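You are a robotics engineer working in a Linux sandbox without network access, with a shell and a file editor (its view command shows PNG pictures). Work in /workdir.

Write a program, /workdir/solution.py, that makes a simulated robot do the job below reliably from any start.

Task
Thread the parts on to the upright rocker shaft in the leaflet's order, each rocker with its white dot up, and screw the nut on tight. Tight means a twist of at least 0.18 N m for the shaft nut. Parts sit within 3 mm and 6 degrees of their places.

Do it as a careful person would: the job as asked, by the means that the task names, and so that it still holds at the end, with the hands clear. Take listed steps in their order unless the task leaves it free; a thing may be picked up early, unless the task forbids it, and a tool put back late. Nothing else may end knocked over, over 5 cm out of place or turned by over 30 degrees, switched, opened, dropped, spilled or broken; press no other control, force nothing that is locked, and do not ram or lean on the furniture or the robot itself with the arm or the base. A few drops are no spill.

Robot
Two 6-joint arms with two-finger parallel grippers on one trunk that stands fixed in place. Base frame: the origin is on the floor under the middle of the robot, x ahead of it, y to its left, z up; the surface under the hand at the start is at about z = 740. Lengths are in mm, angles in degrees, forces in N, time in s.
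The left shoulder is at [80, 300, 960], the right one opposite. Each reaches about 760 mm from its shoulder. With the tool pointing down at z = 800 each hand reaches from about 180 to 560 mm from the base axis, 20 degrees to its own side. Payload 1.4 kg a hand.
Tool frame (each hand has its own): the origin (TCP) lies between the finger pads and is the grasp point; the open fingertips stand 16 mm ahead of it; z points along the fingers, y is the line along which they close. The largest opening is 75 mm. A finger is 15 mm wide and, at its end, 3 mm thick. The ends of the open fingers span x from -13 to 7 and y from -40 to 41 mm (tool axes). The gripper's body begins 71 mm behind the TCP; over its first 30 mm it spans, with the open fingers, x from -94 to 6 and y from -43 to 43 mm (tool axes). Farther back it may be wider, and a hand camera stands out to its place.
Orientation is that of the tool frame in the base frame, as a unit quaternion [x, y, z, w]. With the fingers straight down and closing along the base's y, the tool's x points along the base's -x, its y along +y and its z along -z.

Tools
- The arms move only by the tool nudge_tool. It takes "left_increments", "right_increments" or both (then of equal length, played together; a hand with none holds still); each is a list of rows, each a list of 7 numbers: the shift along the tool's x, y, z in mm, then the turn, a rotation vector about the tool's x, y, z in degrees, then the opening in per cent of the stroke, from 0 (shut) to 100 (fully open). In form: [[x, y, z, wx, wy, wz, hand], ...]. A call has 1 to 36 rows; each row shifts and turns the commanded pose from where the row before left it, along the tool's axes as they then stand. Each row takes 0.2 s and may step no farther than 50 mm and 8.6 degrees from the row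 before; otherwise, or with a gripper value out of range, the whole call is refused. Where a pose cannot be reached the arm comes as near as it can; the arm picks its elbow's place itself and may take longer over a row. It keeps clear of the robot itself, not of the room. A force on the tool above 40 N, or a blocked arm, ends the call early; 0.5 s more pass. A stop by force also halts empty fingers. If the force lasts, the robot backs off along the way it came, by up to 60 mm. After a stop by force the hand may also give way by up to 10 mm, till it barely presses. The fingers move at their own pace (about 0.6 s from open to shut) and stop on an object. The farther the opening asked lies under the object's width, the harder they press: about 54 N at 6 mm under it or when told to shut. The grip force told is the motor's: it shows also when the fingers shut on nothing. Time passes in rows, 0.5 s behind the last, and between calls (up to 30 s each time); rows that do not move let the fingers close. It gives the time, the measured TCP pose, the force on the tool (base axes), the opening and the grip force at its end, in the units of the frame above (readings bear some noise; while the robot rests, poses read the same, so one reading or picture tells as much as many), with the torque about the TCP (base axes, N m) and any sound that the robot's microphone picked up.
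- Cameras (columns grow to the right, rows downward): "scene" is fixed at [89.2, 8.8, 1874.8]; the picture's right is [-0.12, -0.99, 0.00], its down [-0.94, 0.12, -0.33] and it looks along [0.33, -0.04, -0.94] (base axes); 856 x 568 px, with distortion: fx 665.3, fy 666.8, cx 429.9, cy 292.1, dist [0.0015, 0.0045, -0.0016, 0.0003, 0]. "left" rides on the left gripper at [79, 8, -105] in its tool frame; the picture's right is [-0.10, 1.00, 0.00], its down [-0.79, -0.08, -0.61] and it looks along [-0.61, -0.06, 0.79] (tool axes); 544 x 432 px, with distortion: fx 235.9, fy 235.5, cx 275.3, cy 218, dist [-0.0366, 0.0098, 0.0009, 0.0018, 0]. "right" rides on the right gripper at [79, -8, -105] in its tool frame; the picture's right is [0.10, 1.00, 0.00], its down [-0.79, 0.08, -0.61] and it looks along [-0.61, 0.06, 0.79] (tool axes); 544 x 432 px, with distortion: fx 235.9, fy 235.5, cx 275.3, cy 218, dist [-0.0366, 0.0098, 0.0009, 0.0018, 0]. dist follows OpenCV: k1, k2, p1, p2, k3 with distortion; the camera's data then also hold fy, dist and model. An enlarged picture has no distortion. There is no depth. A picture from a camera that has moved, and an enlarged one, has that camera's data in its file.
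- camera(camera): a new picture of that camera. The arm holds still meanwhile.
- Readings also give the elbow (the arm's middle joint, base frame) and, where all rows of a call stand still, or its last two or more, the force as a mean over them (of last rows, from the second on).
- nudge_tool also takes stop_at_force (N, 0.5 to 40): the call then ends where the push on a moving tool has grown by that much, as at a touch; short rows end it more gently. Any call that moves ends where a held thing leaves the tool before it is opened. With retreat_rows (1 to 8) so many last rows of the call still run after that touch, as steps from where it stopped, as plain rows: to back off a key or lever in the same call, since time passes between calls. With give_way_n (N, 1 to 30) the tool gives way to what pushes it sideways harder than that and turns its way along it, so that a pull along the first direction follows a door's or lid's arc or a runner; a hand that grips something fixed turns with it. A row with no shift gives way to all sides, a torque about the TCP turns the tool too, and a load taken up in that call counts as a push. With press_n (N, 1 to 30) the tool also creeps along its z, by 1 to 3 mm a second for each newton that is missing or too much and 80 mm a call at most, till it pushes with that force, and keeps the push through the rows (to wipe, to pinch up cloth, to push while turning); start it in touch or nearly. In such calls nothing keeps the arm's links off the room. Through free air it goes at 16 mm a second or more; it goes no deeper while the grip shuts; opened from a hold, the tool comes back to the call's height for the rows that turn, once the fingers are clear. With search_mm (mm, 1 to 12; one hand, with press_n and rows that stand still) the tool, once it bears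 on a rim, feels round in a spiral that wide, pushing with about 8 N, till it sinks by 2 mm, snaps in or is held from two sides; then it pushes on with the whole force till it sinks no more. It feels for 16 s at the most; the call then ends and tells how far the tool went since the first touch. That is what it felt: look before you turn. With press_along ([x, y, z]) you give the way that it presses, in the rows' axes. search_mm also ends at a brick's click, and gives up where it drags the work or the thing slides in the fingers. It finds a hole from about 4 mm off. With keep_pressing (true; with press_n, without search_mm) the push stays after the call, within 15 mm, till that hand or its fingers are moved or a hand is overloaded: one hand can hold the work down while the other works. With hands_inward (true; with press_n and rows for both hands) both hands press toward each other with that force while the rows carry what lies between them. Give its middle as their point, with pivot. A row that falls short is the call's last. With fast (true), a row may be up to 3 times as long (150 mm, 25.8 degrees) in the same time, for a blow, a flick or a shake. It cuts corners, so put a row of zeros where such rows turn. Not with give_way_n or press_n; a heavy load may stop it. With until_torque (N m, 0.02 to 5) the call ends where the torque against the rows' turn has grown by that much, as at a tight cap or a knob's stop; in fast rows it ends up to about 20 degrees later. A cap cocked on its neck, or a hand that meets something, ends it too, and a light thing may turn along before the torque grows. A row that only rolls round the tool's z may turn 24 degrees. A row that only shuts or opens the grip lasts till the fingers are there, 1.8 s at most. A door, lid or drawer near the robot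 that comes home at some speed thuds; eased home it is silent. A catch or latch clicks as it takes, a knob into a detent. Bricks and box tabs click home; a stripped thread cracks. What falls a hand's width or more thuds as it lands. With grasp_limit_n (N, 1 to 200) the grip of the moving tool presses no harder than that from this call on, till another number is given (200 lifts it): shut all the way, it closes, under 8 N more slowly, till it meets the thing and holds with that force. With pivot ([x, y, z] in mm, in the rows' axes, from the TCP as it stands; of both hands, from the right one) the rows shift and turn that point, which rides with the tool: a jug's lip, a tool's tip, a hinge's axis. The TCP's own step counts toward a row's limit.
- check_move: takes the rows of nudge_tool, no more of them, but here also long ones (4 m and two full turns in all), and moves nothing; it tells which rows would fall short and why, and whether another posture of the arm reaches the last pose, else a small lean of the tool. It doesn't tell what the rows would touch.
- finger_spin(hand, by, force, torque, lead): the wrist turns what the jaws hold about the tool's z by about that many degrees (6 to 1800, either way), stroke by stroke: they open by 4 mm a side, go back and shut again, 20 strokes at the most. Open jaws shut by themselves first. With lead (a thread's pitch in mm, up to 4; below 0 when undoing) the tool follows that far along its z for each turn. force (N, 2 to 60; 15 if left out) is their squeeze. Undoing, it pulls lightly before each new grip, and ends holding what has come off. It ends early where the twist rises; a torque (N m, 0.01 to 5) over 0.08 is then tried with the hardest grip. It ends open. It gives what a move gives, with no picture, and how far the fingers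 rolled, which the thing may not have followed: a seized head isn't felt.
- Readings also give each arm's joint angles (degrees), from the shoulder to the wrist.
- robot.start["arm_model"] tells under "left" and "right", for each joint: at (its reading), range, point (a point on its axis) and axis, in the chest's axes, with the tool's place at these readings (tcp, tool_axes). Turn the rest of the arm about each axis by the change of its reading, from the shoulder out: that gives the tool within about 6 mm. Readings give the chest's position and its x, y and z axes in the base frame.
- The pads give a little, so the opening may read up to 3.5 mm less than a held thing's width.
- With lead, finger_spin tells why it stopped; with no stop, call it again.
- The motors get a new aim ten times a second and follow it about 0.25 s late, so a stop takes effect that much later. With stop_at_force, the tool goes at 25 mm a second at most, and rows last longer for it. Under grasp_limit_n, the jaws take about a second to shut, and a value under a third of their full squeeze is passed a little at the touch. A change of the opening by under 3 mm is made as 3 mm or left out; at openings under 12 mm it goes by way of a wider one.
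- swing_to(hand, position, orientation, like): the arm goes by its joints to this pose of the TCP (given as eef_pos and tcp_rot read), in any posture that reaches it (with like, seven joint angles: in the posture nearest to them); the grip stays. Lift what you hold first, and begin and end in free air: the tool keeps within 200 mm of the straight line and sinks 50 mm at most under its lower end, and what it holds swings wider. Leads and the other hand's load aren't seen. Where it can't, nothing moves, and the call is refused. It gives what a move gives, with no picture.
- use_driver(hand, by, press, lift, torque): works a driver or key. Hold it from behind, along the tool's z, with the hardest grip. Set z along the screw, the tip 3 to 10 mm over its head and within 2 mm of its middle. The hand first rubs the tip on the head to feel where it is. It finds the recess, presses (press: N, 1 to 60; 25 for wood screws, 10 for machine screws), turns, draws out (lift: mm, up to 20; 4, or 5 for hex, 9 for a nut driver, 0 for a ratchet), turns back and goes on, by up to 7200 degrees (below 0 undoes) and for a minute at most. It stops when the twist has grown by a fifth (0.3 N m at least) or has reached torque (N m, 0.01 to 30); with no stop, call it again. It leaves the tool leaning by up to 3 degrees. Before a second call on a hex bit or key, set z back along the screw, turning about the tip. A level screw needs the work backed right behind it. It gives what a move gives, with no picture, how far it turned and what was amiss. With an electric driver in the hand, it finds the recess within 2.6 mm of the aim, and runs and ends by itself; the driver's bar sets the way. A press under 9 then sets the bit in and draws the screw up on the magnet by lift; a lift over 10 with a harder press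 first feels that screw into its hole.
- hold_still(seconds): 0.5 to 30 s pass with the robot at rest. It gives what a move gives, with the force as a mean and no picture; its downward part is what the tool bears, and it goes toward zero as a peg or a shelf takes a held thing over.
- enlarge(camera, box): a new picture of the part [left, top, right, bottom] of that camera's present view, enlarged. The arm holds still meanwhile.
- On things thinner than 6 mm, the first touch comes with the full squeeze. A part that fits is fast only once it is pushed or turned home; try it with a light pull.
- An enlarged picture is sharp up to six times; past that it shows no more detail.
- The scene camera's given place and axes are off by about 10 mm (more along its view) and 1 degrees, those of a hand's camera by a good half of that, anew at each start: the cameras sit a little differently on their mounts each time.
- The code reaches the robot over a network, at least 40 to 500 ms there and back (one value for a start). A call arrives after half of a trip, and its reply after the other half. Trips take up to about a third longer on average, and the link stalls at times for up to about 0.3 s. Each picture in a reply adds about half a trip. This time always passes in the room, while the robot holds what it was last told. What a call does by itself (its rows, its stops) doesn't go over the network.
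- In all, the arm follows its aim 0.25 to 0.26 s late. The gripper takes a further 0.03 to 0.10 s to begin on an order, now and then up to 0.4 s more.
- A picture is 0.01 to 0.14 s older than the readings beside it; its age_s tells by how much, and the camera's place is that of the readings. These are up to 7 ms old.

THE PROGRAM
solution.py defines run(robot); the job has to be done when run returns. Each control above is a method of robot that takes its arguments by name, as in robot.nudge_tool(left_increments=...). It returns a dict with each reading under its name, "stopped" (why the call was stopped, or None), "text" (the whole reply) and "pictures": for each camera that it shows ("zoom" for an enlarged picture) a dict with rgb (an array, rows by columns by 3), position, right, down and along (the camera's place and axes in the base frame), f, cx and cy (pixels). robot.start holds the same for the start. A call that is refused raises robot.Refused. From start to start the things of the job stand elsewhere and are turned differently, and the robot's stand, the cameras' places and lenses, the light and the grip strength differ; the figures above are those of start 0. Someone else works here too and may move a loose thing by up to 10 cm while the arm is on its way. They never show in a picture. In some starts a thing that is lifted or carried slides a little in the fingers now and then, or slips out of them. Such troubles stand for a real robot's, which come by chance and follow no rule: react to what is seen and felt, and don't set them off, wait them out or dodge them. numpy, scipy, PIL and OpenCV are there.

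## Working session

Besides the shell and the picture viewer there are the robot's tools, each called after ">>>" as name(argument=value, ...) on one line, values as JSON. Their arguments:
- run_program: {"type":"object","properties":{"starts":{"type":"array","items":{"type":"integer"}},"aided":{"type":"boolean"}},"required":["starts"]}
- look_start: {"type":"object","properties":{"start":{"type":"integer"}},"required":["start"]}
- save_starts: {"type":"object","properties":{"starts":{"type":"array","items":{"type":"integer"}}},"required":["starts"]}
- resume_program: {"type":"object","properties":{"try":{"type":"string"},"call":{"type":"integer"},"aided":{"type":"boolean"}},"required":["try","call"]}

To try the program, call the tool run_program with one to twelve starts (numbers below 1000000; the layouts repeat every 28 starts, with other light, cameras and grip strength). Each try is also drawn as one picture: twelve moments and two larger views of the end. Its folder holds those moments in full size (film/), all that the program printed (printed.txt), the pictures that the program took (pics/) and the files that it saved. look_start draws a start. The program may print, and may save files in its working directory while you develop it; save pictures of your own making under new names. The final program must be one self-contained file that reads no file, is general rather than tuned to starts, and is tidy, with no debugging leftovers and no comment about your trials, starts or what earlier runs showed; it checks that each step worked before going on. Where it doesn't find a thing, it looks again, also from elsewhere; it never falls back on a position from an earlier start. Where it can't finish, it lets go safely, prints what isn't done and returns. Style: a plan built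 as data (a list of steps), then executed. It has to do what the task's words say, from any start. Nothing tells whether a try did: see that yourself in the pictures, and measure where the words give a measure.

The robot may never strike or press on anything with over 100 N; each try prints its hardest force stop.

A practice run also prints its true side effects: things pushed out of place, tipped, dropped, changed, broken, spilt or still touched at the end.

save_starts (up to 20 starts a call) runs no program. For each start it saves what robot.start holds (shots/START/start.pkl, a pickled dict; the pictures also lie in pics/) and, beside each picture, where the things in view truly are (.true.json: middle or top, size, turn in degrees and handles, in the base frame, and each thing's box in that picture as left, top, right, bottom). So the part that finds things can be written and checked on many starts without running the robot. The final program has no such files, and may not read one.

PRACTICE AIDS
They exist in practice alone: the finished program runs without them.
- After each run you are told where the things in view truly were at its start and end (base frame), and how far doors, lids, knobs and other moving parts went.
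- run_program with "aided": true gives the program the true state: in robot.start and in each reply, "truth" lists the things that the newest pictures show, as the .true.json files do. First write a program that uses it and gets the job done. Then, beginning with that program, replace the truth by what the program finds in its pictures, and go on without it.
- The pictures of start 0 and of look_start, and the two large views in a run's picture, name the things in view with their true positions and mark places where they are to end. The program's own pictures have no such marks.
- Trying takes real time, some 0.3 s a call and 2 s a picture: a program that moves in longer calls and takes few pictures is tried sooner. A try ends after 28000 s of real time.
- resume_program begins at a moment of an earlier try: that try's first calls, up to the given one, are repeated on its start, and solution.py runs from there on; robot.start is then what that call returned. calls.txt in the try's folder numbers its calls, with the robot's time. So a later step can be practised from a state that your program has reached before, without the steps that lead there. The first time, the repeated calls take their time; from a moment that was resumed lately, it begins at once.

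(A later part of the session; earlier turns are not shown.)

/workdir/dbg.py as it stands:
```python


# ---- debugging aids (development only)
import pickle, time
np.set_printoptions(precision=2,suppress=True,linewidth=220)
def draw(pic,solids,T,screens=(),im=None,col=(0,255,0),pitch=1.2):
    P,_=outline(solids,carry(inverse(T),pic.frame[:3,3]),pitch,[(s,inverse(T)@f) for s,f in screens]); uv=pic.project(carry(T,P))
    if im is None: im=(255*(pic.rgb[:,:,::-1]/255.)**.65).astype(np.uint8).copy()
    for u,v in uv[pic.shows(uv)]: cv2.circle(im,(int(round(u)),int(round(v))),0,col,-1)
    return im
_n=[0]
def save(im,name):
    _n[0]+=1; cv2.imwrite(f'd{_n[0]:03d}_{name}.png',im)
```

```bash
cd /workdir && ls -la . src && cat build.sh && wc -l src/*.py && cat src/a_geom.py src/b_shapes.py
```

```text
.:
total 344
drwxr-xr-x  9 agent agent  4096 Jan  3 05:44 .
drwxr-xr-x 22 root  root   4096 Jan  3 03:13 ..
-rw-r--r--  1 agent agent   278 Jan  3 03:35 C2.pkl
-rw-r--r--  1 agent agent   318 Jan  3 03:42 W.pkl
drwxr-xr-x  2 agent agent  4096 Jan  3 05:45 __pycache__
-rw-r--r--  1 agent agent  2101 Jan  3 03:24 base0.py
-rwxr-xr-x  1 agent agent   249 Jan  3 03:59 build.sh
-rw-r--r--  1 agent agent   588 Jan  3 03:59 dbg.py
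-rw-r--r--  1 agent agent  2054 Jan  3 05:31 dev.py
-rw-r--r--  1 agent agent  4963 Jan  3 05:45 exp.py
-rw-r--r--  1 agent agent  6358 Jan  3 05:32 exp_thread.py
-rw-r--r--  1 agent agent  2285 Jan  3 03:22 kin0.py
-rw-r--r--  1 agent agent 27810 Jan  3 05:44 kin_12.pkl
-rw-r--r--  1 agent agent 27810 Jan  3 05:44 kin_14.pkl
-rw-r--r--  1 agent agent 27810 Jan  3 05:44 kin_2.pkl
-rw-r--r--  1 agent agent 42450 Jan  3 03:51 kinres.pkl
-rw-r--r--  1 agent agent   910 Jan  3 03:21 lib0.py
-rw-r--r--  1 agent agent   749 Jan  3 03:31 meas.py
-rw-r--r--  1 agent agent   992 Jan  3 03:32 meas2.py
-rw-r--r--  1 agent agent   584 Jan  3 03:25 mk.py
-rw-r--r--  1 agent agent   374 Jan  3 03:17 mont.py
-rw-r--r--  1 agent agent   560 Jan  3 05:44 o1.txt
-rw-r--r--  1 agent agent   281 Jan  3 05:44 o2.txt
drwxr-xr-x  2 agent agent  4096 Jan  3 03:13 pics
drwxr-xr-x 16 agent agent  4096 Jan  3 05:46 runs
drwxr-xr-x 30 agent agent  4096 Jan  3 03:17 shots
-rw-r--r--  1 agent agent 39807 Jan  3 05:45 solution.py
drwxr-xr-x  2 agent agent  4096 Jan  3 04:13 src
drwxr-xr-x  3 agent agent  4096 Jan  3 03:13 start0
-rw-r--r--  1 agent agent   795 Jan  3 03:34 t1.py
-rw-r--r--  1 agent agent  2004 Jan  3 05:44 t10.py
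-rw-r--r--  1 agent agent  2355 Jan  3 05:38 t11.py
-rw-r--r--  1 agent agent  1329 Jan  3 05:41 t12.py
-rw-r--r--  1 agent agent  3477 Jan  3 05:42 t13.py
-rw-r--r--  1 agent agent   867 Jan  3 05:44 t14.py
-rw-r--r--  1 agent agent  1119 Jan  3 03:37 t2.py
-rw-r--r--  1 agent agent  1638 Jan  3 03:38 t3.py
-rw-r--r--  1 agent agent   606 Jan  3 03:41 t4.py
-rw-r--r--  1 agent agent  2174 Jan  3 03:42 t5.py
-rw-r--r--  1 agent agent  2510 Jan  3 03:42 t6.py
-rw-r--r--  1 agent agent  2627 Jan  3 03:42 t7.py
-rw-r--r--  1 agent agent  1479 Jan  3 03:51 t8.py
-rw-r--r--  1 agent agent  1034 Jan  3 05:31 t9.py
-rw-r--r--  1 agent agent  5493 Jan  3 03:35 tune.py
drwxr-xr-x  2 agent agent  4096 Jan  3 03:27 view

src:
total 52
drwxr-xr-x 2 agent agent 4096 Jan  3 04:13 .
drwxr-xr-x 9 agent agent 4096 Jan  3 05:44 ..
-rw-r--r-- 1 agent agent 1861 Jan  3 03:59 a_geom.py
-rw-r--r-- 1 agent agent 6952 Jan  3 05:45 b_shapes.py
-rw-r--r-- 1 agent agent 9640 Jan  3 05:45 c_fit.py
-rw-r--r-- 1 agent agent 2738 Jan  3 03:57 d_reach.py
-rw-r--r-- 1 agent agent 3596 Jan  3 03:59 e_room.py
-rw-r--r-- 1 agent agent 9469 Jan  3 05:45 f_arm.py
#!/bin/bash
cd /workdir; if [ "$1" = exp ]; then cat src/[a-y]_*.py dbg.py exp.py > solution.py; elif [ "$1" = dbg ]; then cat src/[a-y]_*.py dbg.py dbg2.py > solution.py; else cat src/[a-y]_*.py > solution.py; fi; python3 -m py_compile solution.py
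   76 src/a_geom.py
  160 src/b_shapes.py
  176 src/c_fit.py
   59 src/d_reach.py
   77 src/e_room.py
  209 src/f_arm.py
  757 total
import functools
import itertools
from collections import namedtuple

import cv2
import numpy as np
from scipy import ndimage
from scipy.optimize import least_squares
from scipy.spatial import ConvexHull, cKDTree
from scipy.spatial.transform import Rotation

UP = np.array([0.0, 0.0, 1.0])


# ---------------------------------------------------------------- poses

def turn(vector):
    """Rotation matrix of a rotation vector in degrees."""
    return cv2.Rodrigues(np.radians(np.asarray(vector, float)))[0]


def turn_vector(matrix):
    return Rotation.from_matrix(matrix[:3, :3]).as_rotvec(degrees=True)


def pose(place=(0, 0, 0), axes=np.eye(3)):
    result = np.eye(4)
    result[:3, :3], result[:3, 3] = axes, place
    return result


def level(place, yaw=0.0):
    return pose(place, turn([0, 0, yaw]))


def inverse(frame):
    return pose(-frame[:3, :3].T @ frame[:3, 3], frame[:3, :3].T)


def carry(frame, points):
    return np.asarray(points, float) @ frame[:3, :3].T + frame[:3, 3]


def moved(frame, shift=(0, 0, 0), spin=(0, 0, 0)):
    """The frame shifted, and turned about its own origin, both in the outer axes."""
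    return pose(frame[:3, 3] + shift, turn(spin) @ frame[:3, :3])


def difference(frame, origin):
    """The shift and turn that take the origin to the frame."""
    return np.r_[frame[:3, 3] - origin[:3, 3], turn_vector(frame @ inverse(origin))]


def spread(*deviations):
    return np.diag(np.maximum(deviations, 1e-2) ** 2)


def yaw_of(frame):
    return np.degrees(np.arctan2(frame[1, 0], frame[0, 0]))


def tilt_of(frame):
    return np.degrees(np.arccos(np.clip(frame[2, 2], -1, 1)))


def wrap(angle):
    return (angle + 180.0) % 360.0 - 180.0


def unit(vectors):
    return vectors / (np.linalg.norm(vectors, axis=-1, keepdims=True) + 1e-12)


def norm(vectors):
    return np.linalg.norm(vectors, axis=-1)


# ---------------------------------------------------------------- shapes

def line_points(a, b, pitch):
    count = max(1, int(round(norm(b - a) / pitch)))
    share = (np.arange(count)[:, None] + 0.5) / count
    return a + share * (b - a), np.tile(unit(b - a), (count, 1))


def ring_points(radius, height, pitch):
    angle = np.linspace(0, 2 * np.pi, max(10, int(2 * np.pi * radius / pitch)), endpoint=False)
    c, s = np.cos(angle), np.sin(angle)
    return np.c_[radius * c, radius * s, np.full_like(c, height)], np.c_[-s, c, 0 * c]


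class Turned:
    """A solid of revolution about its z; outer and inner are lists of (radius, height)."""

    def __init__(self, outer, inner=None, frame=np.eye(4), rims=None):
        self.outer = np.array(outer, float)
        self.inner = None if inner is None else np.array(inner, float)
        self.frame = frame
        self.rims = list(outer) + list(inner or []) if rims is None else rims

    def edges(self, eye, pitch):
        found = [ring_points(r, h, pitch) for r, h in self.rims]
        away, bearing = np.hypot(eye[0], eye[1]), np.arctan2(eye[1], eye[0])
        for (r0, h0), (r1, h1) in zip(self.outer, self.outer[1:]):
            cosine = (r0 + (r1 - r0) / (h1 - h0) * (eye[2] - h0)) / (away + 1e-9)
            if abs(cosine) < 1 and h1 - h0 > 1.5:
                for angle in bearing + np.arccos(cosine) * np.array([1, -1]):
                    c, s = np.cos(angle), np.sin(angle)
                    found.append(line_points(np.array([r0 * c, r0 * s, h0]), np.array([r1 * c, r1 * s, h1]), pitch))
        return found

    def holds(self, points):
        radius, height = np.hypot(points[..., 0], points[..., 1]), points[..., 2]
        inside = (height > self.outer[0, 1] + 0.05) & (height < self.outer[-1, 1] - 0.05)
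        inside &= radius < np.interp(height, self.outer[:, 1], self.outer[:, 0]) - 0.1
        if self.inner is not None:
            inside &= radius > np.interp(height, self.inner[:, 1], self.inner[:, 0]) + 0.1
        return inside


class Block:
    """The convex hull of some corners."""

    def __init__(self, corners, frame=np.eye(4), drawn=True):
        self.corners, self.frame = np.array(corners, float), frame
        hull = ConvexHull(self.corners)
        self.planes = np.unique(hull.equations.round(5), axis=0)
        self.creases = [self.corners[np.delete(hull.simplices[i], k)]
                        for i, others in enumerate(hull.neighbors) for k, j in enumerate(others)
                        if drawn and i < j and hull.equations[i, :3] @ hull.equations[j, :3] < 0.95]

    def edges(self, eye, pitch):
        return [line_points(a, b, pitch) for a, b in self.creases if norm(b - a) > 2.5]

    def holds(self, points):
        return (points @ self.planes[:, :3].T + self.planes[:, 3]).max(-1) < -0.05


class Spot:
    """A painted circle in its xy plane."""

    def __init__(self, radius, frame):
        self.radius, self.frame = radius, frame

    def edges(self, eye, pitch):
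        return [ring_points(self.radius, 0.0, pitch)]

    def holds(self, points):
        return np.zeros(points.shape[:-1], bool)


def prism(outline, low, high, **options):
    return Block([(x, y, z) for x, y in outline for z in (low, high)], **options)


def bevelled(half, bevel, frame):
    """A box with all its edges bevelled."""
    return Block([sign * (np.array(half) - bevel * (1 - np.eye(3)[axis]))
                  for sign in np.array(list(itertools.product((1, -1), repeat=3))) for axis in range(3)], frame)


def bush(radius, height, bevel, lead, rims=None):
    return Turned([(radius - bevel, 0), (radius, bevel), (radius, height - bevel), (radius - bevel, height)],
                  [(7.4 + lead, 0), (7.4, lead), (7.4, height - lead), (7.4 + lead, height)], rims=rims)


def rocker(nose):
    across = pose((-27, 0, 7), turn([-90, 0, 0]))
    return [bush(12.5, 14, 0.5, 1.0, [(12.5, 0.5), (12.5, 13.5), (7.4, 13), (7.4, 1), (8.5, 14), (9.7, 14)]),
            prism([(8, 7.7), (nose + 2.2, 5), (nose + 2.2, -2.1), (8, -7.8)], 2, 12),
            prism([(-8, 8), (-27, 3.6), (-27, -3.6), (-8, -8)], 2, 12),
            Turned([(5.3, 0.55), (5.3, 13.45)], frame=pose((nose, -0.5, 0))),
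            Spot(3.6, pose((12 + nose * 0.22, 0.4, 12.05))),
            Turned([(6.1, -5.4), (6.1, 5.4)], frame=across),
            Turned([(4.9, 5.4), (4.9, 10)], frame=across, rims=[(4.9, 10)]),
            Turned([(2.8, -12.4), (2.8, 13.3)], frame=across)]


def pedestal():
    holes = [Spot(3.35, pose((x, y, 9), turn([90, 0, 0]))) for x in (-18, 18) for y in (-23.9, -32.1)]
    return [bush(13.6, 18, 0.6, 1.0, [(13.6, 0.6), (13, 18), (13.6, 17.4), (7.4, 1), (7.4, 17), (8.4, 18)]),
            prism([(9, -10), (12, -24), (-12, -24), (-9, -10)], 0, 18),
            bevelled((24, 4, 9), 1.0, pose((0, -28, 9)))] + holes


def spring():
    return [Turned([(10.65, 0.4), (10.65, 19.5)], [(7.5, 0.4), (7.5, 19.5)])]


def collar():
    return [Turned([(12.9, 0.2), (12.9, 7.8)], [(7.5, 0.2), (7.5, 7.8)])]


def nut():
    return [Turned([(10.25, 0), (10.25, 4), (14.3, 4.05), (14.3, 12.7), (13.6, 14)], [(5.4, 0), (5.4, 13.5)],
                   rims=[(10.25, 0), (14.3, 4.05), (13.6, 14), (5.4, 13.5), (5.4, 0)])]


SEAT, SHOULDER, TIP = 30.0, 213.7, 230.7


def plate():
    bolts = [Turned([(5.8, 10.3), (5.8, 15.7), (2.8, 15.8), (2.8, 18.5)], frame=pose((x, y, 0)),
                    rims=[(5.8, 10.3), (5.8, 15.7), (2.8, 18.5)]) for x in (-38.9, 38.9) for y in (-28.9, 28.9)]
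    slab = Block([(x * (49.8 - inset), y * (39.8 - inset), z) for x in (1, -1) for y in (1, -1)
                  for inset, z in ((0, 0.5), (0, 7.5), (2.5, 10.3))])
    return [slab, Turned([(16.85, 10.3), (16.85, 23.5)]), Turned([(11.7, 23.5), (11.7, 29.6)])] + bolts


def shaft(start=SEAT):
    return [Turned([(6.92, start), (6.92, SHOULDER), (4.7, SHOULDER + 2.4), (4.7, TIP - 2.5), (3.7, TIP)],
                   rims=[(6.92, SHOULDER), (3.7, TIP)])]


def placed(shape, frame):
    """The solids of a shape as (solid, frame) pairs."""
    return [(solid, frame @ solid.frame) for solid in shape]


def outline(solids, eye, pitch, screens=()):
    """Points and tangents on those edges of the solids that can be seen from the eye."""
    points, tangents = [], []
    for solid, frame in solids:
        for p, t in solid.edges(carry(inverse(frame), eye), pitch):
            points.append(carry(frame, p))
            tangents.append(t @ frame[:3, :3].T)
    points, tangents = np.vstack(points), np.vstack(tangents)
    steps = np.r_[0.4, 0.8, 1.4, 2.2, 3.2, np.arange(4.5, 30, 2), np.arange(32, 90, 5)]
    for solid, frame in list(solids) + list(screens):
        back = inverse(frame)
        start = carry(back, points)
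        way = unit(carry(back, eye) - start)
        seen = ~solid.holds(start[:, None] + steps[:, None] * way[:, None]).any(1)
        points, tangents = points[seen], tangents[seen]
    return points, tangents
```

```bash
cd /workdir && cat src/c_fit.py src/d_reach.py src/e_room.py
```

```text
# ---------------------------------------------------------------- fitting shapes to pictures

Fit = namedtuple("Fit", "frame quality doubt")     # quality: the share of the outline that lies on edges


class Picture:
    """A picture without distortion, and the pose of its camera."""

    def __init__(self, shot, frame=None):
        self.rgb = np.ascontiguousarray(shot["rgb"])
        self.f, self.middle = shot["f"], np.array([shot["cx"], shot["cy"]], float)
        if shot.get("dist") is not None:
            given = np.array([[self.f, 0, shot["cx"]], [0, shot.get("fy", self.f), shot["cy"]], [0, 0, 1]])
            square = given.copy()
            square[1, 1] = self.f
            maps = cv2.initUndistortRectifyMap(given, np.array(shot["dist"], float), None, square,
                                               self.rgb.shape[1::-1], cv2.CV_32FC1)
            self.rgb = cv2.remap(self.rgb, *maps, cv2.INTER_CUBIC, borderMode=cv2.BORDER_REPLICATE)
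        self.frame = camera_pose(shot) if frame is None else frame
        self.size = np.array(self.rgb.shape[1::-1])
        self.hidden = np.zeros(self.rgb.shape[:2], np.uint8)
        self._slopes = {}

    def project(self, points):
        local = carry(inverse(self.frame), points)
        return self.f * local[..., :2] / np.maximum(local[..., 2:], 1.0) + self.middle

    def shows(self, pixels, border=2):
        cells = np.clip(pixels, 0, self.size - 1).astype(int)
        inside = ((pixels >= border) & (pixels <= self.size - 1 - border)).all(-1)
        return inside & (self.hidden[cells[..., 1], cells[..., 0]] == 0)

    def hide(self, corners):
        """Leaves out what lies behind the convex hull of these corners."""
        pixels = np.clip(self.project(corners), -20000, 20000).astype(np.int32)
        cv2.fillConvexPoly(self.hidden, cv2.convexHull(pixels), 1)

    def scale(self, point):
        """Pixels to the millimetre at a point."""
        return self.f / max(carry(inverse(self.frame), point)[2], 20.0)

    def normals(self, points, tangents):
        pixels = self.project(points)
        along = unit(self.project(points + 0.1 * tangents) - pixels)
        return pixels, np.c_[-along[:, 1], along[:, 0]]

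    def slopes(self, blur, shrink=1):
        """The colour structure tensor (xx, xy, yy), relative to the local brightness."""
        if (blur, shrink) not in self._slopes:
            image = cv2.GaussianBlur(self.rgb.astype(np.float32), (0, 0), blur * shrink)[::shrink, ::shrink]
            light = cv2.GaussianBlur(image.mean(2), (0, 0), 6)[..., None] + 15
            gx, gy = (cv2.Scharr(image, -1, dx, 1 - dx) / (32 * light) for dx in (1, 0))
            self._slopes[blur, shrink] = np.dstack([(gx * gx).sum(2), (gx * gy).sum(2), (gy * gy).sum(2)])
        return self._slopes[blur, shrink]

    def grain(self, blur, shrink=1):
        """Edge directions as doubled angles, of length one where an edge is distinct."""
        xx, xy, yy = self.slopes(blur, shrink).transpose(2, 0, 1)
        floor = 3 * np.median(xx + yy) + 0.012 ** 2
        return np.dstack([xx - yy, 2 * xy]) / (xx + yy + floor)[..., None]


def camera_pose(shot):
    axes = np.array([shot["right"], shot["down"], shot["along"]], float).T
    return pose(shot["position"], Rotation.from_matrix(axes).as_matrix())


def sample(image, pixels):
    flat = pixels.reshape(-1, 1, 2).astype(np.float32)
    parts = [cv2.remap(image, flat[i:i + 30000], None, cv2.INTER_LINEAR) for i in range(0, len(flat), 30000)]
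    return np.concatenate(parts).reshape(pixels.shape[:-1] + image.shape[2:])


def doubled(normals):
    return np.c_[normals[:, 0] ** 2 - normals[:, 1] ** 2, 2 * normals[:, 0] * normals[:, 1]].astype(np.float32)


def search(picture, solids, guesses, reach, screens=(), detail=2.0, pitch=1.5, keep=1):
    """Slides each guessed pose up to reach mm across the picture; gives the best (score, pose) pairs."""
    eye = picture.frame[:3, 3]
    scale = picture.scale(guesses[0][:3, 3])
    shrink = max(1, int(round(scale / detail)))
    span = int(np.ceil(reach * scale / shrink))
    field = picture.grain(0.8, shrink) * (picture.hidden[::shrink, ::shrink, None] == 0)
    field = np.pad(field, ((2 * span + 1,) * 2,) * 2 + ((0, 0),))
    limit = np.array(field.shape[1::-1]) - 2 * span - 1
    results, known = [], {}
    for guess in guesses:
        key = tuple((carry(inverse(guess), eye) / norm(eye - guess[:3, 3]) * 6).round())
        if key not in known:
            known[key] = outline(solids, carry(inverse(guess), eye), pitch,
                                 [(s, inverse(guess) @ f) for s, f in screens])
        points, tangents = known[key]
        pixels, normals = picture.normals(carry(guess, points), tangents @ guess[:3, :3].T)
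        corners = np.round(pixels / shrink).astype(int) + span + 1
        usable = ((corners >= 0) & (corners <= limit)).all(1)
        total = np.zeros((2 * span + 1,) * 2, np.float32)
        for (u, v), weight in zip(corners[usable], doubled(normals)[usable]):
            total += field[v:v + 2 * span + 1, u:u + 2 * span + 1] @ weight
        v, u = np.unravel_index(total.argmax(), total.shape)
        shift = np.array([u - span, v - span, 0]) * shrink / picture.scale(guess[:3, 3])
        count = max(picture.shows(pixels).sum(), 0.5 * len(points), 1)
        results.append((total.max() / count, moved(guess, picture.frame[:3, :3] @ shift)))
    return sorted(results, key=lambda result: -result[0])[:keep]


def nearest_edges(picture, pixels, normals, reach):
    """For each pixel the offset along its normal to the likeliest edge, and how distinct that is."""
    offsets = np.arange(-reach - 0.5, reach + 0.6, 0.5)
    tensor = sample(picture.slopes(0.8), pixels[:, None] + offsets[:, None] * normals[:, None])
    nx, ny = normals[:, :1], normals[:, 1:]
    across = np.maximum(tensor[..., 0] * nx * nx + 2 * tensor[..., 1] * nx * ny + tensor[..., 2] * ny * ny, 0)
    whole = tensor[..., 0] + tensor[..., 2]
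    strength = np.sqrt(across)
    distinct = np.clip(2 * across - whole, 0, None) / (whole + 0.03 ** 2)
    peak = (strength[:, 1:-1] >= strength[:, :-2]) & (strength[:, 1:-1] > strength[:, 2:])
    merit = peak * distinct[:, 1:-1] * strength[:, 1:-1] ** 0.3 * np.exp(-(offsets[1:-1] / reach) ** 2 * 1.5)
    best, rows = merit.argmax(1) + 1, np.arange(len(pixels))
    window = np.clip(best[:, None] + np.arange(-2, 3), 0, len(offsets) - 1)
    mass = np.clip(strength[rows[:, None], window] - 0.6 * strength[rows, best, None], 0, None) + 1e-9
    return (mass * offsets[window]).sum(1) / mass.sum(1), distinct[rows, best] * (merit.max(1) > 0)


def least_doubt(picture, frame):
    """What one picture leaves open however sharp it is; that is most along the line of sight."""
    sight = 0.008 * np.r_[frame[:3, 3] - picture.frame[:3, 3], 0, 0, 0]
    return spread(0.25, 0.25, 0.25, 0.3, 0.3, 0.3) + np.outer(sight, sight)


def refine(pictures, solids, start, doubt, screens=(), prior=None, pitch=1.0, reaches=(5, 4, 3, 2.5, 2, 2, 2)):
    """Draws a pose on to the edges in the pictures; doubt is the prior's covariance (3 shifts, 3 turns)."""
    frame, prior = start, start if prior is None else prior
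    stiffness = np.linalg.inv(doubt)
    for number, reach in enumerate(reaches):
        if number in (0, 3):
            seen = [outline(solids, carry(inverse(frame), p.frame[:3, 3]), pitch,
                            [(s, inverse(frame) @ f) for s, f in screens]) for p in pictures]
        matrix = stiffness.copy()
        pull = stiffness @ difference(prior, frame)
        hits = count = 0
        for picture, (points, tangents) in zip(pictures, seen):
            points = carry(frame, points)
            pixels, normals = picture.normals(points, tangents @ frame[:3, :3].T)
            inside = picture.shows(pixels, reach + 1)
            if not inside.any():
                continue
            points, pixels, normals = points[inside], pixels[inside], normals[inside]
            offset, distinct = nearest_edges(picture, pixels, normals, reach)
            local = carry(inverse(picture.frame), points)
            rate = np.c_[normals, -(normals * local[:, :2]).sum(1) / local[:, 2]] * picture.f / local[:, 2:]
            rate = rate @ picture.frame[:3, :3].T
            rate = np.c_[rate, np.radians(np.cross(points - frame[:3, 3], rate))]
            weight = distinct / (1 + (offset / (0.4 * reach)) ** 2) / 2.0 ** 2
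            known = (rate.T * weight) @ rate
            soften = np.linalg.inv(np.eye(6) + known @ least_doubt(picture, frame))
            matrix += soften @ known
            pull += soften @ (rate.T * weight) @ offset
            hits += (np.minimum(2 * distinct, 1) * (np.abs(offset) < 1.3)).sum()
            count += len(offset)
        step = np.linalg.solve(matrix, pull)
        frame = moved(frame, step[:3], step[3:])
    return Fit(frame, hits / max(count, 30), np.linalg.inv(matrix))



def locate(picture, solids, prior, doubt, screens=(), tries=24, pitch=1.0):
    """The best fit of a thing that is expected near the prior pose."""
    draws = np.random.default_rng(0).multivariate_normal(np.zeros(6), doubt, tries)
    draws[0] = 0
    view = unit(prior[:3, 3] - picture.frame[:3, 3])
    guesses = [moved(prior, view * (draw[:3] @ view), draw[3:]) for draw in draws]
    reach = 2 + 3 * np.sqrt(np.linalg.eigvalsh(doubt[:3, :3]).max())
    starts = [frame for _, frame in search(picture, solids, guesses, reach, screens, pitch=1.5 * pitch, keep=3)]
    return max((refine([picture], solids, start, doubt, screens, prior, pitch) for start in starts),
               key=lambda fit: fit.quality)


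# ---------------------------------------------------------------- reach

SIDES = {"left": 1, "right": -1}
UPPER_ARM, FOREARM, WRIST_DROP = 264.0, 252.3, 74.0
WRIST = np.array([-43.9, 0.0, -166.2])
JOINT_LOW = np.array([-140, -80, 32, -82, 12, -112])
JOINT_HIGH = np.array([140, 110, 165, 82, 168, 112])


def foot_of(side):
    """Where an arm's first axis meets the height of the shoulders."""
    return np.array([60.0, 300.0 * side, 960.0])


def hand_pose(place, heading, lean):
    """Poses of a hand whose fingers point down and, by the lean, out along the heading."""
    place = np.asarray(place, float)
    heading, lean, _ = np.broadcast_arrays(np.radians(heading), np.radians(lean), place[..., 0])
    ahead = np.stack([np.cos(heading), np.sin(heading), 0 * heading], -1)
    c, s = np.cos(lean)[..., None], np.sin(lean)[..., None]
    result = np.tile(np.eye(4), heading.shape + (1, 1))
    result[..., :3, 0], result[..., :3, 1] = -c * ahead - s * UP, np.cross(UP, ahead)
    result[..., :3, 2], result[..., :3, 3] = s * ahead - c * UP, place
    return result


def posture(side, poses):
    """For tool poses: the six joint angles, and a point on and the direction of each joint's axis."""
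    x, z = poses[..., :3, 0], poses[..., :3, 2]
    foot = foot_of(side) + 0 * z
    wrist = poses[..., :3, 3] + poses[..., :3, :3] @ WRIST
    out = unit((wrist - foot) * [1, 1, 0])
    across = np.cross(UP, out)
    tilt_axis = unit(np.cross(z, across))
    knuckle, shoulder = wrist + WRIST_DROP * np.cross(tilt_axis, across), foot + 20 * out

    def dot(a, b):
        return (a * b).sum(-1)

    def slope(vector):
        return np.arctan2(vector[..., 2], dot(vector, out))

    span = norm(knuckle - shoulder)
    upper, lower = (np.arccos(np.clip((a * a + span ** 2 - b * b) / (2 * a * span), -1, 1))
                    for a, b in ((UPPER_ARM, FOREARM), (FOREARM, UPPER_ARM)))
    rise, fall = slope(knuckle - shoulder) + upper, slope(knuckle - shoulder) - lower
    elbow = shoulder + UPPER_ARM * (np.cos(rise)[..., None] * out + np.sin(rise)[..., None] * UP)
    angles = np.degrees(np.stack([-side * np.arctan2(out[..., 1], out[..., 0]), -rise, rise - fall,
                                  fall - slope(tilt_axis), side * np.arcsin(dot(z, across)),
                                  side * np.arctan2(dot(x, np.cross(z, tilt_axis)), -dot(x, tilt_axis))], -1))
    return (angles + [0, 90, 13.75, 76.2, 90, 0], np.stack([foot, shoulder, elbow, knuckle, wrist, wrist], -2),
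            np.stack([UP + 0 * z, across, across, across, tilt_axis, z], -2))


def freedom(angles):
    """Degrees left to the nearest end of a joint's working range."""
    return np.minimum(angles - JOINT_LOW, JOINT_HIGH - angles).min(-1)


# ---------------------------------------------------------------- keeping clear

FINGER_EDGE = np.array([[5.6, 25.7, -56], [5.2, 7.6, -11.7], [5.2, 2.6, 16], [4.5, 0.1, 15.5], [-5.7, 0, 15.6],
                        [-18.6, 0.1, 1.3], [-48.6, 2.1, -32.1]])


def box(low, high):
    return Block(list(itertools.product(*zip(low, high))), drawn=False)


@functools.lru_cache(None)
def fingers(opening):
    tip = [(5.2, 0, 16), (5.2, 2.6, 16), (-5.7, 0, 16), (-5.7, 2.6, 16)]
    waist = [(x, y, -11.7) for x in (5.2, -30.5) for y in (0, 7.6)]
    root = [(x, y, -58) for x in (5.6, -90) for y in (0, 25.7)]
    return [Block((np.array(corners) + [0, opening / 2, 0]) * [1, sign, 1], drawn=False)
            for sign in (1, -1) for corners in (tip + waist, waist + root)]


PALM = box((-94, -43, -101), (6, 43, -58))
HAND_BODY = [PALM, box((-78, -34, -200), (-10, 34, -100)), box((6, -22, -120), (93, 22, -90))]


def gap_to(block, points):
    return (points @ block.planes[:, :3].T + block.planes[:, 3]).max(-1)


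class Room:
    """What the hands keep clear of: the table, balls (x, y, z, radius) and blocks."""

    def __init__(self, balls, blocks):
        self.balls, self.blocks = np.vstack(balls), blocks

    def clearance(self, side, poses, opening, load=()):
        """For each pose of the hand the least gap between the arm, with its load, and the room."""
        hulls = fingers(round(opening)) + HAND_BODY + list(load)
        centres, radii = self.balls[:, :3], self.balls[:, 3]
        local = np.einsum("nmi,nij->nmj", centres - poses[:, None, :3, 3], poses[:, :3, :3])
        gaps = [(gap_to(hull, local) - radii).min(1) for hull in hulls]
        joints = posture(side, poses)[1]
        links = np.concatenate([joints[:, 2:3] + np.linspace(0, 1, 7)[:, None] * (joints[:, 3:4] - joints[:, 2:3]),
                                joints[:, 4:5]], 1)
        gaps.append((norm(links[:, :, None] - centres) - radii).min((1, 2)) - 48)
        corners = np.vstack([hull.corners for hull in hulls])
        corners = np.einsum("nij,mj->nmi", poses[:, :3, :3], corners) + poses[:, None, :3, 3]
        for block in self.blocks:
            gaps += [gap_to(block, corners).min(1), gap_to(block, links).min(1) - 48]
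        return np.min(gaps, 0)


def to_polar(side, frame):
    """A pose as distance, bearing and height from the arm's foot, and heading, lean and roll from that bearing."""
    x, y, z = frame[:3, 3] - foot_of(side)
    bearing = np.degrees(np.arctan2(y, x))
    heading, pitch, roll = Rotation.from_matrix(frame[:3, :3] * [-1, 1, -1]).as_euler("ZYX", degrees=True)
    return np.array([np.hypot(x, y), bearing, z, wrap(heading - bearing), -pitch, roll])


def from_polar(side, values):
    distance, bearing, z, heading, lean, roll = np.atleast_2d(values).T
    result = np.tile(np.eye(4), (len(z), 1, 1))
    result[:, :3, 3] = foot_of(side) + np.c_[distance * np.cos(np.radians(bearing)),
                                             distance * np.sin(np.radians(bearing)), z]
    axes = Rotation.from_euler("ZYX", np.c_[heading + bearing, -lean, roll], degrees=True).as_matrix()
    result[:, :3, :3] = axes * [-1, 1, -1]
    return result


def sweep(side, stops, pitch):
    """Poses along a way through polar stops, so close that no part of the hand goes much over pitch mm."""
    values = [np.array(stops[:1])]
    for a, b in zip(stops, stops[1:]):
        length = norm((b - a) * [1, np.radians(max(a[0], b[0])), 1, 3.5, 3.5, 3.5])
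        values.append(np.linspace(a, b, int(length / pitch) + 2)[1:])
    return from_polar(side, np.vstack(values))
```

```bash
cd /workdir && cat src/f_arm.py; cat dev.py dbg.py
```

```text
# ---------------------------------------------------------------- arms

class Trouble(Exception):
    """A step did not go as it should."""


class Wire:
    """An open line of edges."""

    frame = np.eye(4)

    def __init__(self, corners):
        self.corners = corners

    def edges(self, eye, pitch):
        return [line_points(a, b, pitch) for a, b in zip(self.corners, self.corners[1:])]

    def holds(self, points):
        return np.zeros(points.shape[:-1], bool)


def error_rates(side, poses):
    """How the hand's true pose depends on errors of the joints, the arm's stand and the tool, and on sag."""
    _, points, axes = posture(side, poses)
    tcp, tool = poses[..., None, :3, 3], np.swapaxes(poses[..., :3, :3], -1, -2)
    stand = np.eye(3) + 0 * tool

    def turns(about, through):
        return np.concatenate([np.radians(np.cross(about, tcp - through)), about], -1)

    def shifts(along):
        return np.concatenate([along, 0 * along], -1)

    levers = ((points[..., 4:5, :] - points[..., 1:4, :]) * np.cross(axes[..., 1:4, :], UP)).sum(-1) / 300
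    sag = turns(axes, points)[..., 1:4, :] * (levers - [0.9, 0.6, 0.1])[..., None]
    return np.swapaxes(np.concatenate([turns(axes, points), sag, shifts(tool), turns(tool, tcp), shifts(stand),
                                       turns(stand[..., :2, :], points[..., :1, :])], -2), -1, -2)


ERROR_DOUBT = spread(1.5, 1.5, 1.5, 2.5, 2, 2, 0.6, 0.6, 1.5, 3, 2, 3, 0.6, 0.6, 0.6, 16, 14, 5, 0.8, 0.8)
LOCAL_DOUBT = spread(1.0, 1.0, 0.8, 0.2, 0.2, 0.2)


class Arm:
    """One arm with its camera. It learns from its pictures how far its readings are off, and moves in true poses."""

    def __init__(self, robot, name):
        self.robot, self.name, self.side = robot, name, SIDES[name]
        self.error, self.doubt = np.zeros(len(ERROR_DOUBT)), ERROR_DOUBT.copy()
        self.take(robot.start)
        self.aim, self.grip = self.reading.copy(), 100.0
        self.lens = robot.start["pictures"][name]
        self.told_mount = inverse(self.reading) @ camera_pose(self.lens)
        self.mount = self.told_mount
        self.droop = np.zeros(6)

    def take(self, reply):
        self.reply = reply
        self.reading = pose(reply[self.name + "_eef_pos"],
                            Rotation.from_quat(reply[self.name + "_tcp_rot"]).as_matrix())
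        self.opening, self.force = reply[self.name + "_opening"], np.array(reply[self.name + "_contact_force"])
        if reply["stopped"]:
            self.aim = self.reading.copy()

    def offset(self, poses, readings, sign):
        twist = sign * error_rates(self.side, readings) @ self.error
        result = poses.copy()
        result[..., :3, 3] += twist[..., :3]
        result[..., :3, :3] = Rotation.from_rotvec(twist[..., 3:], degrees=True).as_matrix() @ poses[..., :3, :3]
        return result

    @property
    def pose(self):
        return self.offset(self.reading, self.reading, 1)

    def readings_for(self, poses):
        return self.offset(poses, self.offset(poses, poses, -1), -1)

    def freedom(self, poses):
        readings = self.readings_for(poses)
        readings[..., 2, 3] += 5
        return freedom(posture(self.side, readings)[0])

    # -- moving

    def send(self, rows, **options):
        for first in range(0, len(rows), 36):
            self.take(self.robot.nudge_tool(**{self.name + "_increments": rows[first:first + 36]}, **options))
            if self.reply["stopped"]:
                return False
        return True

    def rows_to(self, aim, step):
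        change = difference(aim, self.aim)
        count = int(max(norm(change[:3]) / step, norm(change[3:]) / min(step / 2, 8))) + 1
        rows = []
        for _ in range(count):
            back = self.aim[:3, :3].T
            rows.append([*(back @ change[:3] / count).tolist(), *(back @ change[3:] / count).tolist(), self.grip])
            self.aim = moved(self.aim, change[:3] / count, change[3:] / count)
        return rows

    def rest(self, count=1):
        return [[0.0] * 6 + [self.grip]] * count

    def follow(self, poses, step=40.0, lead=None, **options):
        """Goes through true poses, the aim leading as it does now unless told otherwise. False after a stop."""
        lead = difference(self.aim, self.reading) if lead is None else lead
        rows = [row for reading in self.readings_for(np.array(poses))
                for row in self.rows_to(moved(reading, lead[:3], lead[3:]), step)]
        return self.send(rows + self.rest(), **options)

    def settle(self, target, within=1.0, tries=5):
        for _ in range(tries):
            miss = difference(target, self.pose)
            if norm(miss[:3]) < within and norm(miss[3:]) < 0.7 * within:
                break
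            if not self.follow([target], 10.0):
                raise Trouble("the hand met something")
        return norm(difference(target, self.pose)[:3])

    def open_to(self, width, **options):
        self.grip = float(np.clip(width / 0.75, 0, 100))
        self.send(self.rest(), **options)

    def route(self, target, room, load=()):
        """Poses along a free way to the target, or None."""
        ends = np.array([to_polar(self.side, self.pose), to_polar(self.side, target)])
        opening = max(self.opening, 0.75 * self.grip)
        end_poses = from_polar(self.side, ends)
        end_gaps, least_freedom = room.clearance(self.side, end_poses, opening, load), self.freedom(end_poses).min()

        def free(stops, pitch):
            poses = sweep(self.side, stops, pitch)
            if self.freedom(poses).min() < min(least_freedom - 3, 0):
                return False
            away = norm(poses[:, None, :3, 3] - end_poses[:, :3, 3])
            needed = np.minimum((end_gaps - 2 + 0.2 * away).min(1), 22)
            return (room.clearance(self.side, poses, opening, load) >= needed).all()

        rng = np.random.default_rng(0)
        ways = [list(ends)]
        for _ in range(400):
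            stops = ends + np.c_[-rng.uniform(0, 1, 2) ** 2 * 260, rng.normal(0, 8, 2), np.zeros((2, 4))]
            stops[:, 2] = np.maximum(rng.uniform(-150, 120) + rng.normal(0, 15, 2), ends[:, 2] - 30)
            stops[:, 3:] += rng.uniform(0, 1, (2, 1)) ** 2 * ([0, 30, 0] - stops[:, 3:])
            ways.append([ends[0], *stops, ends[1]])
        ways.sort(key=lambda stops: norm(np.diff(stops, axis=0) * [1, 7, 1, 2, 2, 2]).sum())
        return next((sweep(self.side, stops, 28.0) for stops in ways if free(stops, 45.0) and free(stops, 10.0)), None)

    def travel(self, target, room, load=()):
        way = self.route(target, room, load)
        if way is None:
            raise Trouble("there is no free way for the hand")
        if not self.follow(way[1:], lead=self.droop):
            raise Trouble("the hand was stopped on its way")
        self.droop += 0.3 * (difference(self.aim, self.reading) - self.droop)

    # -- looking

    def picture(self, points, margin=12.0):
        """An enlarged picture of the surroundings of some points."""
        whole = Picture(dict(self.lens, dist=None), self.pose @ self.mount)
        shot = zoom(self.robot, self.name, whole, points, margin, 4.0)
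        self.reading = camera_pose(shot) @ inverse(self.told_mount)
        return Picture(shot, self.pose @ self.mount)

    def hide_hand(self, picture):
        for hull in fingers(round(self.opening)) + [PALM]:
            picture.hide(carry(self.pose, hull.corners))

    def calibrate_camera(self):
        """Finds from the outline of the open fingers where the camera sits on the hand."""
        shot = self.robot.enlarge(camera=self.name, box=[160, 150, 390, 330])["pictures"]["zoom"]
        picture = Picture(shot, self.told_mount)
        edges = placed([Wire((FINGER_EDGE + [0, self.opening / 2, 0]) * [1, sign, 1]) for sign in (1, -1)], np.eye(4))
        (_, start), = search(picture, edges, [pose(self.told_mount[:3, 2] * d) for d in range(-30, 31, 2)], 20)
        fit = refine([picture], edges, start, spread(9, 6, 9, 0.4, 0.4, 0.4), prior=np.eye(4))
        self.mount = inverse(fit.frame) @ self.told_mount
        return fit.quality

    def rates_at(self, place):
        """How a thing at this place seems to move as the errors change."""
        rates = -error_rates(self.side, self.reading)
        rates[:3] += np.radians(np.cross(rates[3:].T, place - self.pose[:3, 3])).T
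        return rates

    def doubt_at(self, place):
        rates = self.rates_at(place)
        return rates @ self.doubt @ rates.T + LOCAL_DOUBT

    def learn(self, fit, expected, doubt):
        """Corrects the errors from where a thing was seen; gives its pose as it seems after that."""
        in_hand = inverse(self.pose) @ fit.frame
        gain = self.doubt @ self.rates_at(expected[:3, 3]).T @ np.linalg.inv(doubt)
        self.error = self.error + gain @ difference(fit.frame, expected)
        self.doubt = self.doubt - gain @ (doubt - fit.doubt) @ gain.T
        return self.pose @ in_hand


def zoom(robot, camera, whole, points, margin, most):
    pixels = whole.project(points)
    half = (np.ptp(pixels, axis=0) / 2 + margin * whole.scale(np.mean(points, 0))) / whole.size
    half = np.clip(half.max(), 0.5 / most, 0.5) * whole.size
    middle = np.clip((pixels.min(0) + pixels.max(0)) / 2, half, whole.size - half)
    corners = np.r_[middle - half, middle + half].round().astype(int).tolist()
    return robot.enlarge(camera=camera, box=corners)["pictures"]["zoom"]
import glob,pickle,json,sys,time
for f in sorted(glob.glob('/workdir/src/[a-y]_*.py')): exec(compile(open(f).read(),f,'exec'))
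np.set_printoptions(precision=2,suppress=True,linewidth=200)
def draw(pic,solids,T,k=2,screens=(),gamma=.6,crop=True,im=None,col=(0,255,0),pitch=1.0):
    P,_=outline(solids,carry(inverse(T),pic.frame[:3,3]),pitch,[(s,inverse(T)@f) for s,f in screens]); uv=pic.project(carry(T,P))
    if im is None:
        im=(255*(pic.rgb[:,:,::-1]/255.)**gamma).astype(np.uint8); im=cv2.resize(im,None,fx=k,fy=k,interpolation=cv2.INTER_CUBIC)
    for u,v in uv[pic.shows(uv)]: cv2.circle(im,(int(round((u+.5)*k-.5)),int(round((v+.5)*k-.5))),1 if k>1 else 0,col,-1)
    if crop and pic.shows(uv).any():
        uv=uv[pic.shows(uv)]; a=np.maximum(uv.min(0)-12,0)*k; b=(uv.max(0)+12)*k; im=im[int(a[1]):int(b[1]),int(a[0]):int(b[0])]
    return im
def sheet(ims,out='/workdir/view/a.png',W=1700):
    rows=[[]]
    for im in ims:
        if sum(i.shape[1] for i in rows[-1])+im.shape[1]>W and rows[-1]: rows.append([])
        rows[-1].append(im[:,:W])
    o=[]
    for r in rows:
        H=max(i.shape[0] for i in r); x=np.hstack([np.pad(i,((0,H-i.shape[0]),(0,0),(0,0))) for i in r]); o.append(np.pad(x,((0,0),(0,W-x.shape[1]),(0,0))))
    cv2.imwrite(out,np.vstack(o))
def load(s): return pickle.load(open(f'/workdir/shots/{s}/start.pkl','rb'))
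def truth(s,c='scene'): return json.load(open(f'/workdir/shots/{s}/pics/000_{c}.true.json'))['things']
SH={'exhaust rocker':(rocker(36),(3.5,0)),'inlet rocker':(rocker(32),(1.5,0)),'shaft pedestal':(pedestal(),(0,-9)),'end collar':(collar(),(0,0)),'shaft nut':(nut(),(0,0)),'spacer spring':(spring(),(0,0))}
def tpose(t): return level([*t['centre'][:2],740],t['yaw'])@pose(-np.r_[SH[t['name']][1],0])
def tplate(s):
    if s%28==23: return level([340,-370,740],-135)
    c=[t['centre'] for t in truth(s%28) if t['name']=='new spacer'][0]; return level([c[0]+60,c[1]+370,740],-90)
def shot(path):
    d=json.load(open(path.replace('.png','.json'))); d['rgb']=cv2.imread(path)[:,:,::-1]; return d


# ---- debugging aids (development only)
import pickle, time
np.set_printoptions(precision=2,suppress=True,linewidth=220)
def draw(pic,solids,T,screens=(),im=None,col=(0,255,0),pitch=1.2):
    P,_=outline(solids,carry(inverse(T),pic.frame[:3,3]),pitch,[(s,inverse(T)@f) for s,f in screens]); uv=pic.project(carry(T,P))
    if im is None: im=(255*(pic.rgb[:,:,::-1]/255.)**.65).astype(np.uint8).copy()
    for u,v in uv[pic.shows(uv)]: cv2.circle(im,(int(round(u)),int(round(v))),0,col,-1)
    return im
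_n=[0]
def save(im,name):
    _n[0]+=1; cv2.imwrite(f'd{_n[0]:03d}_{name}.png',im)
```

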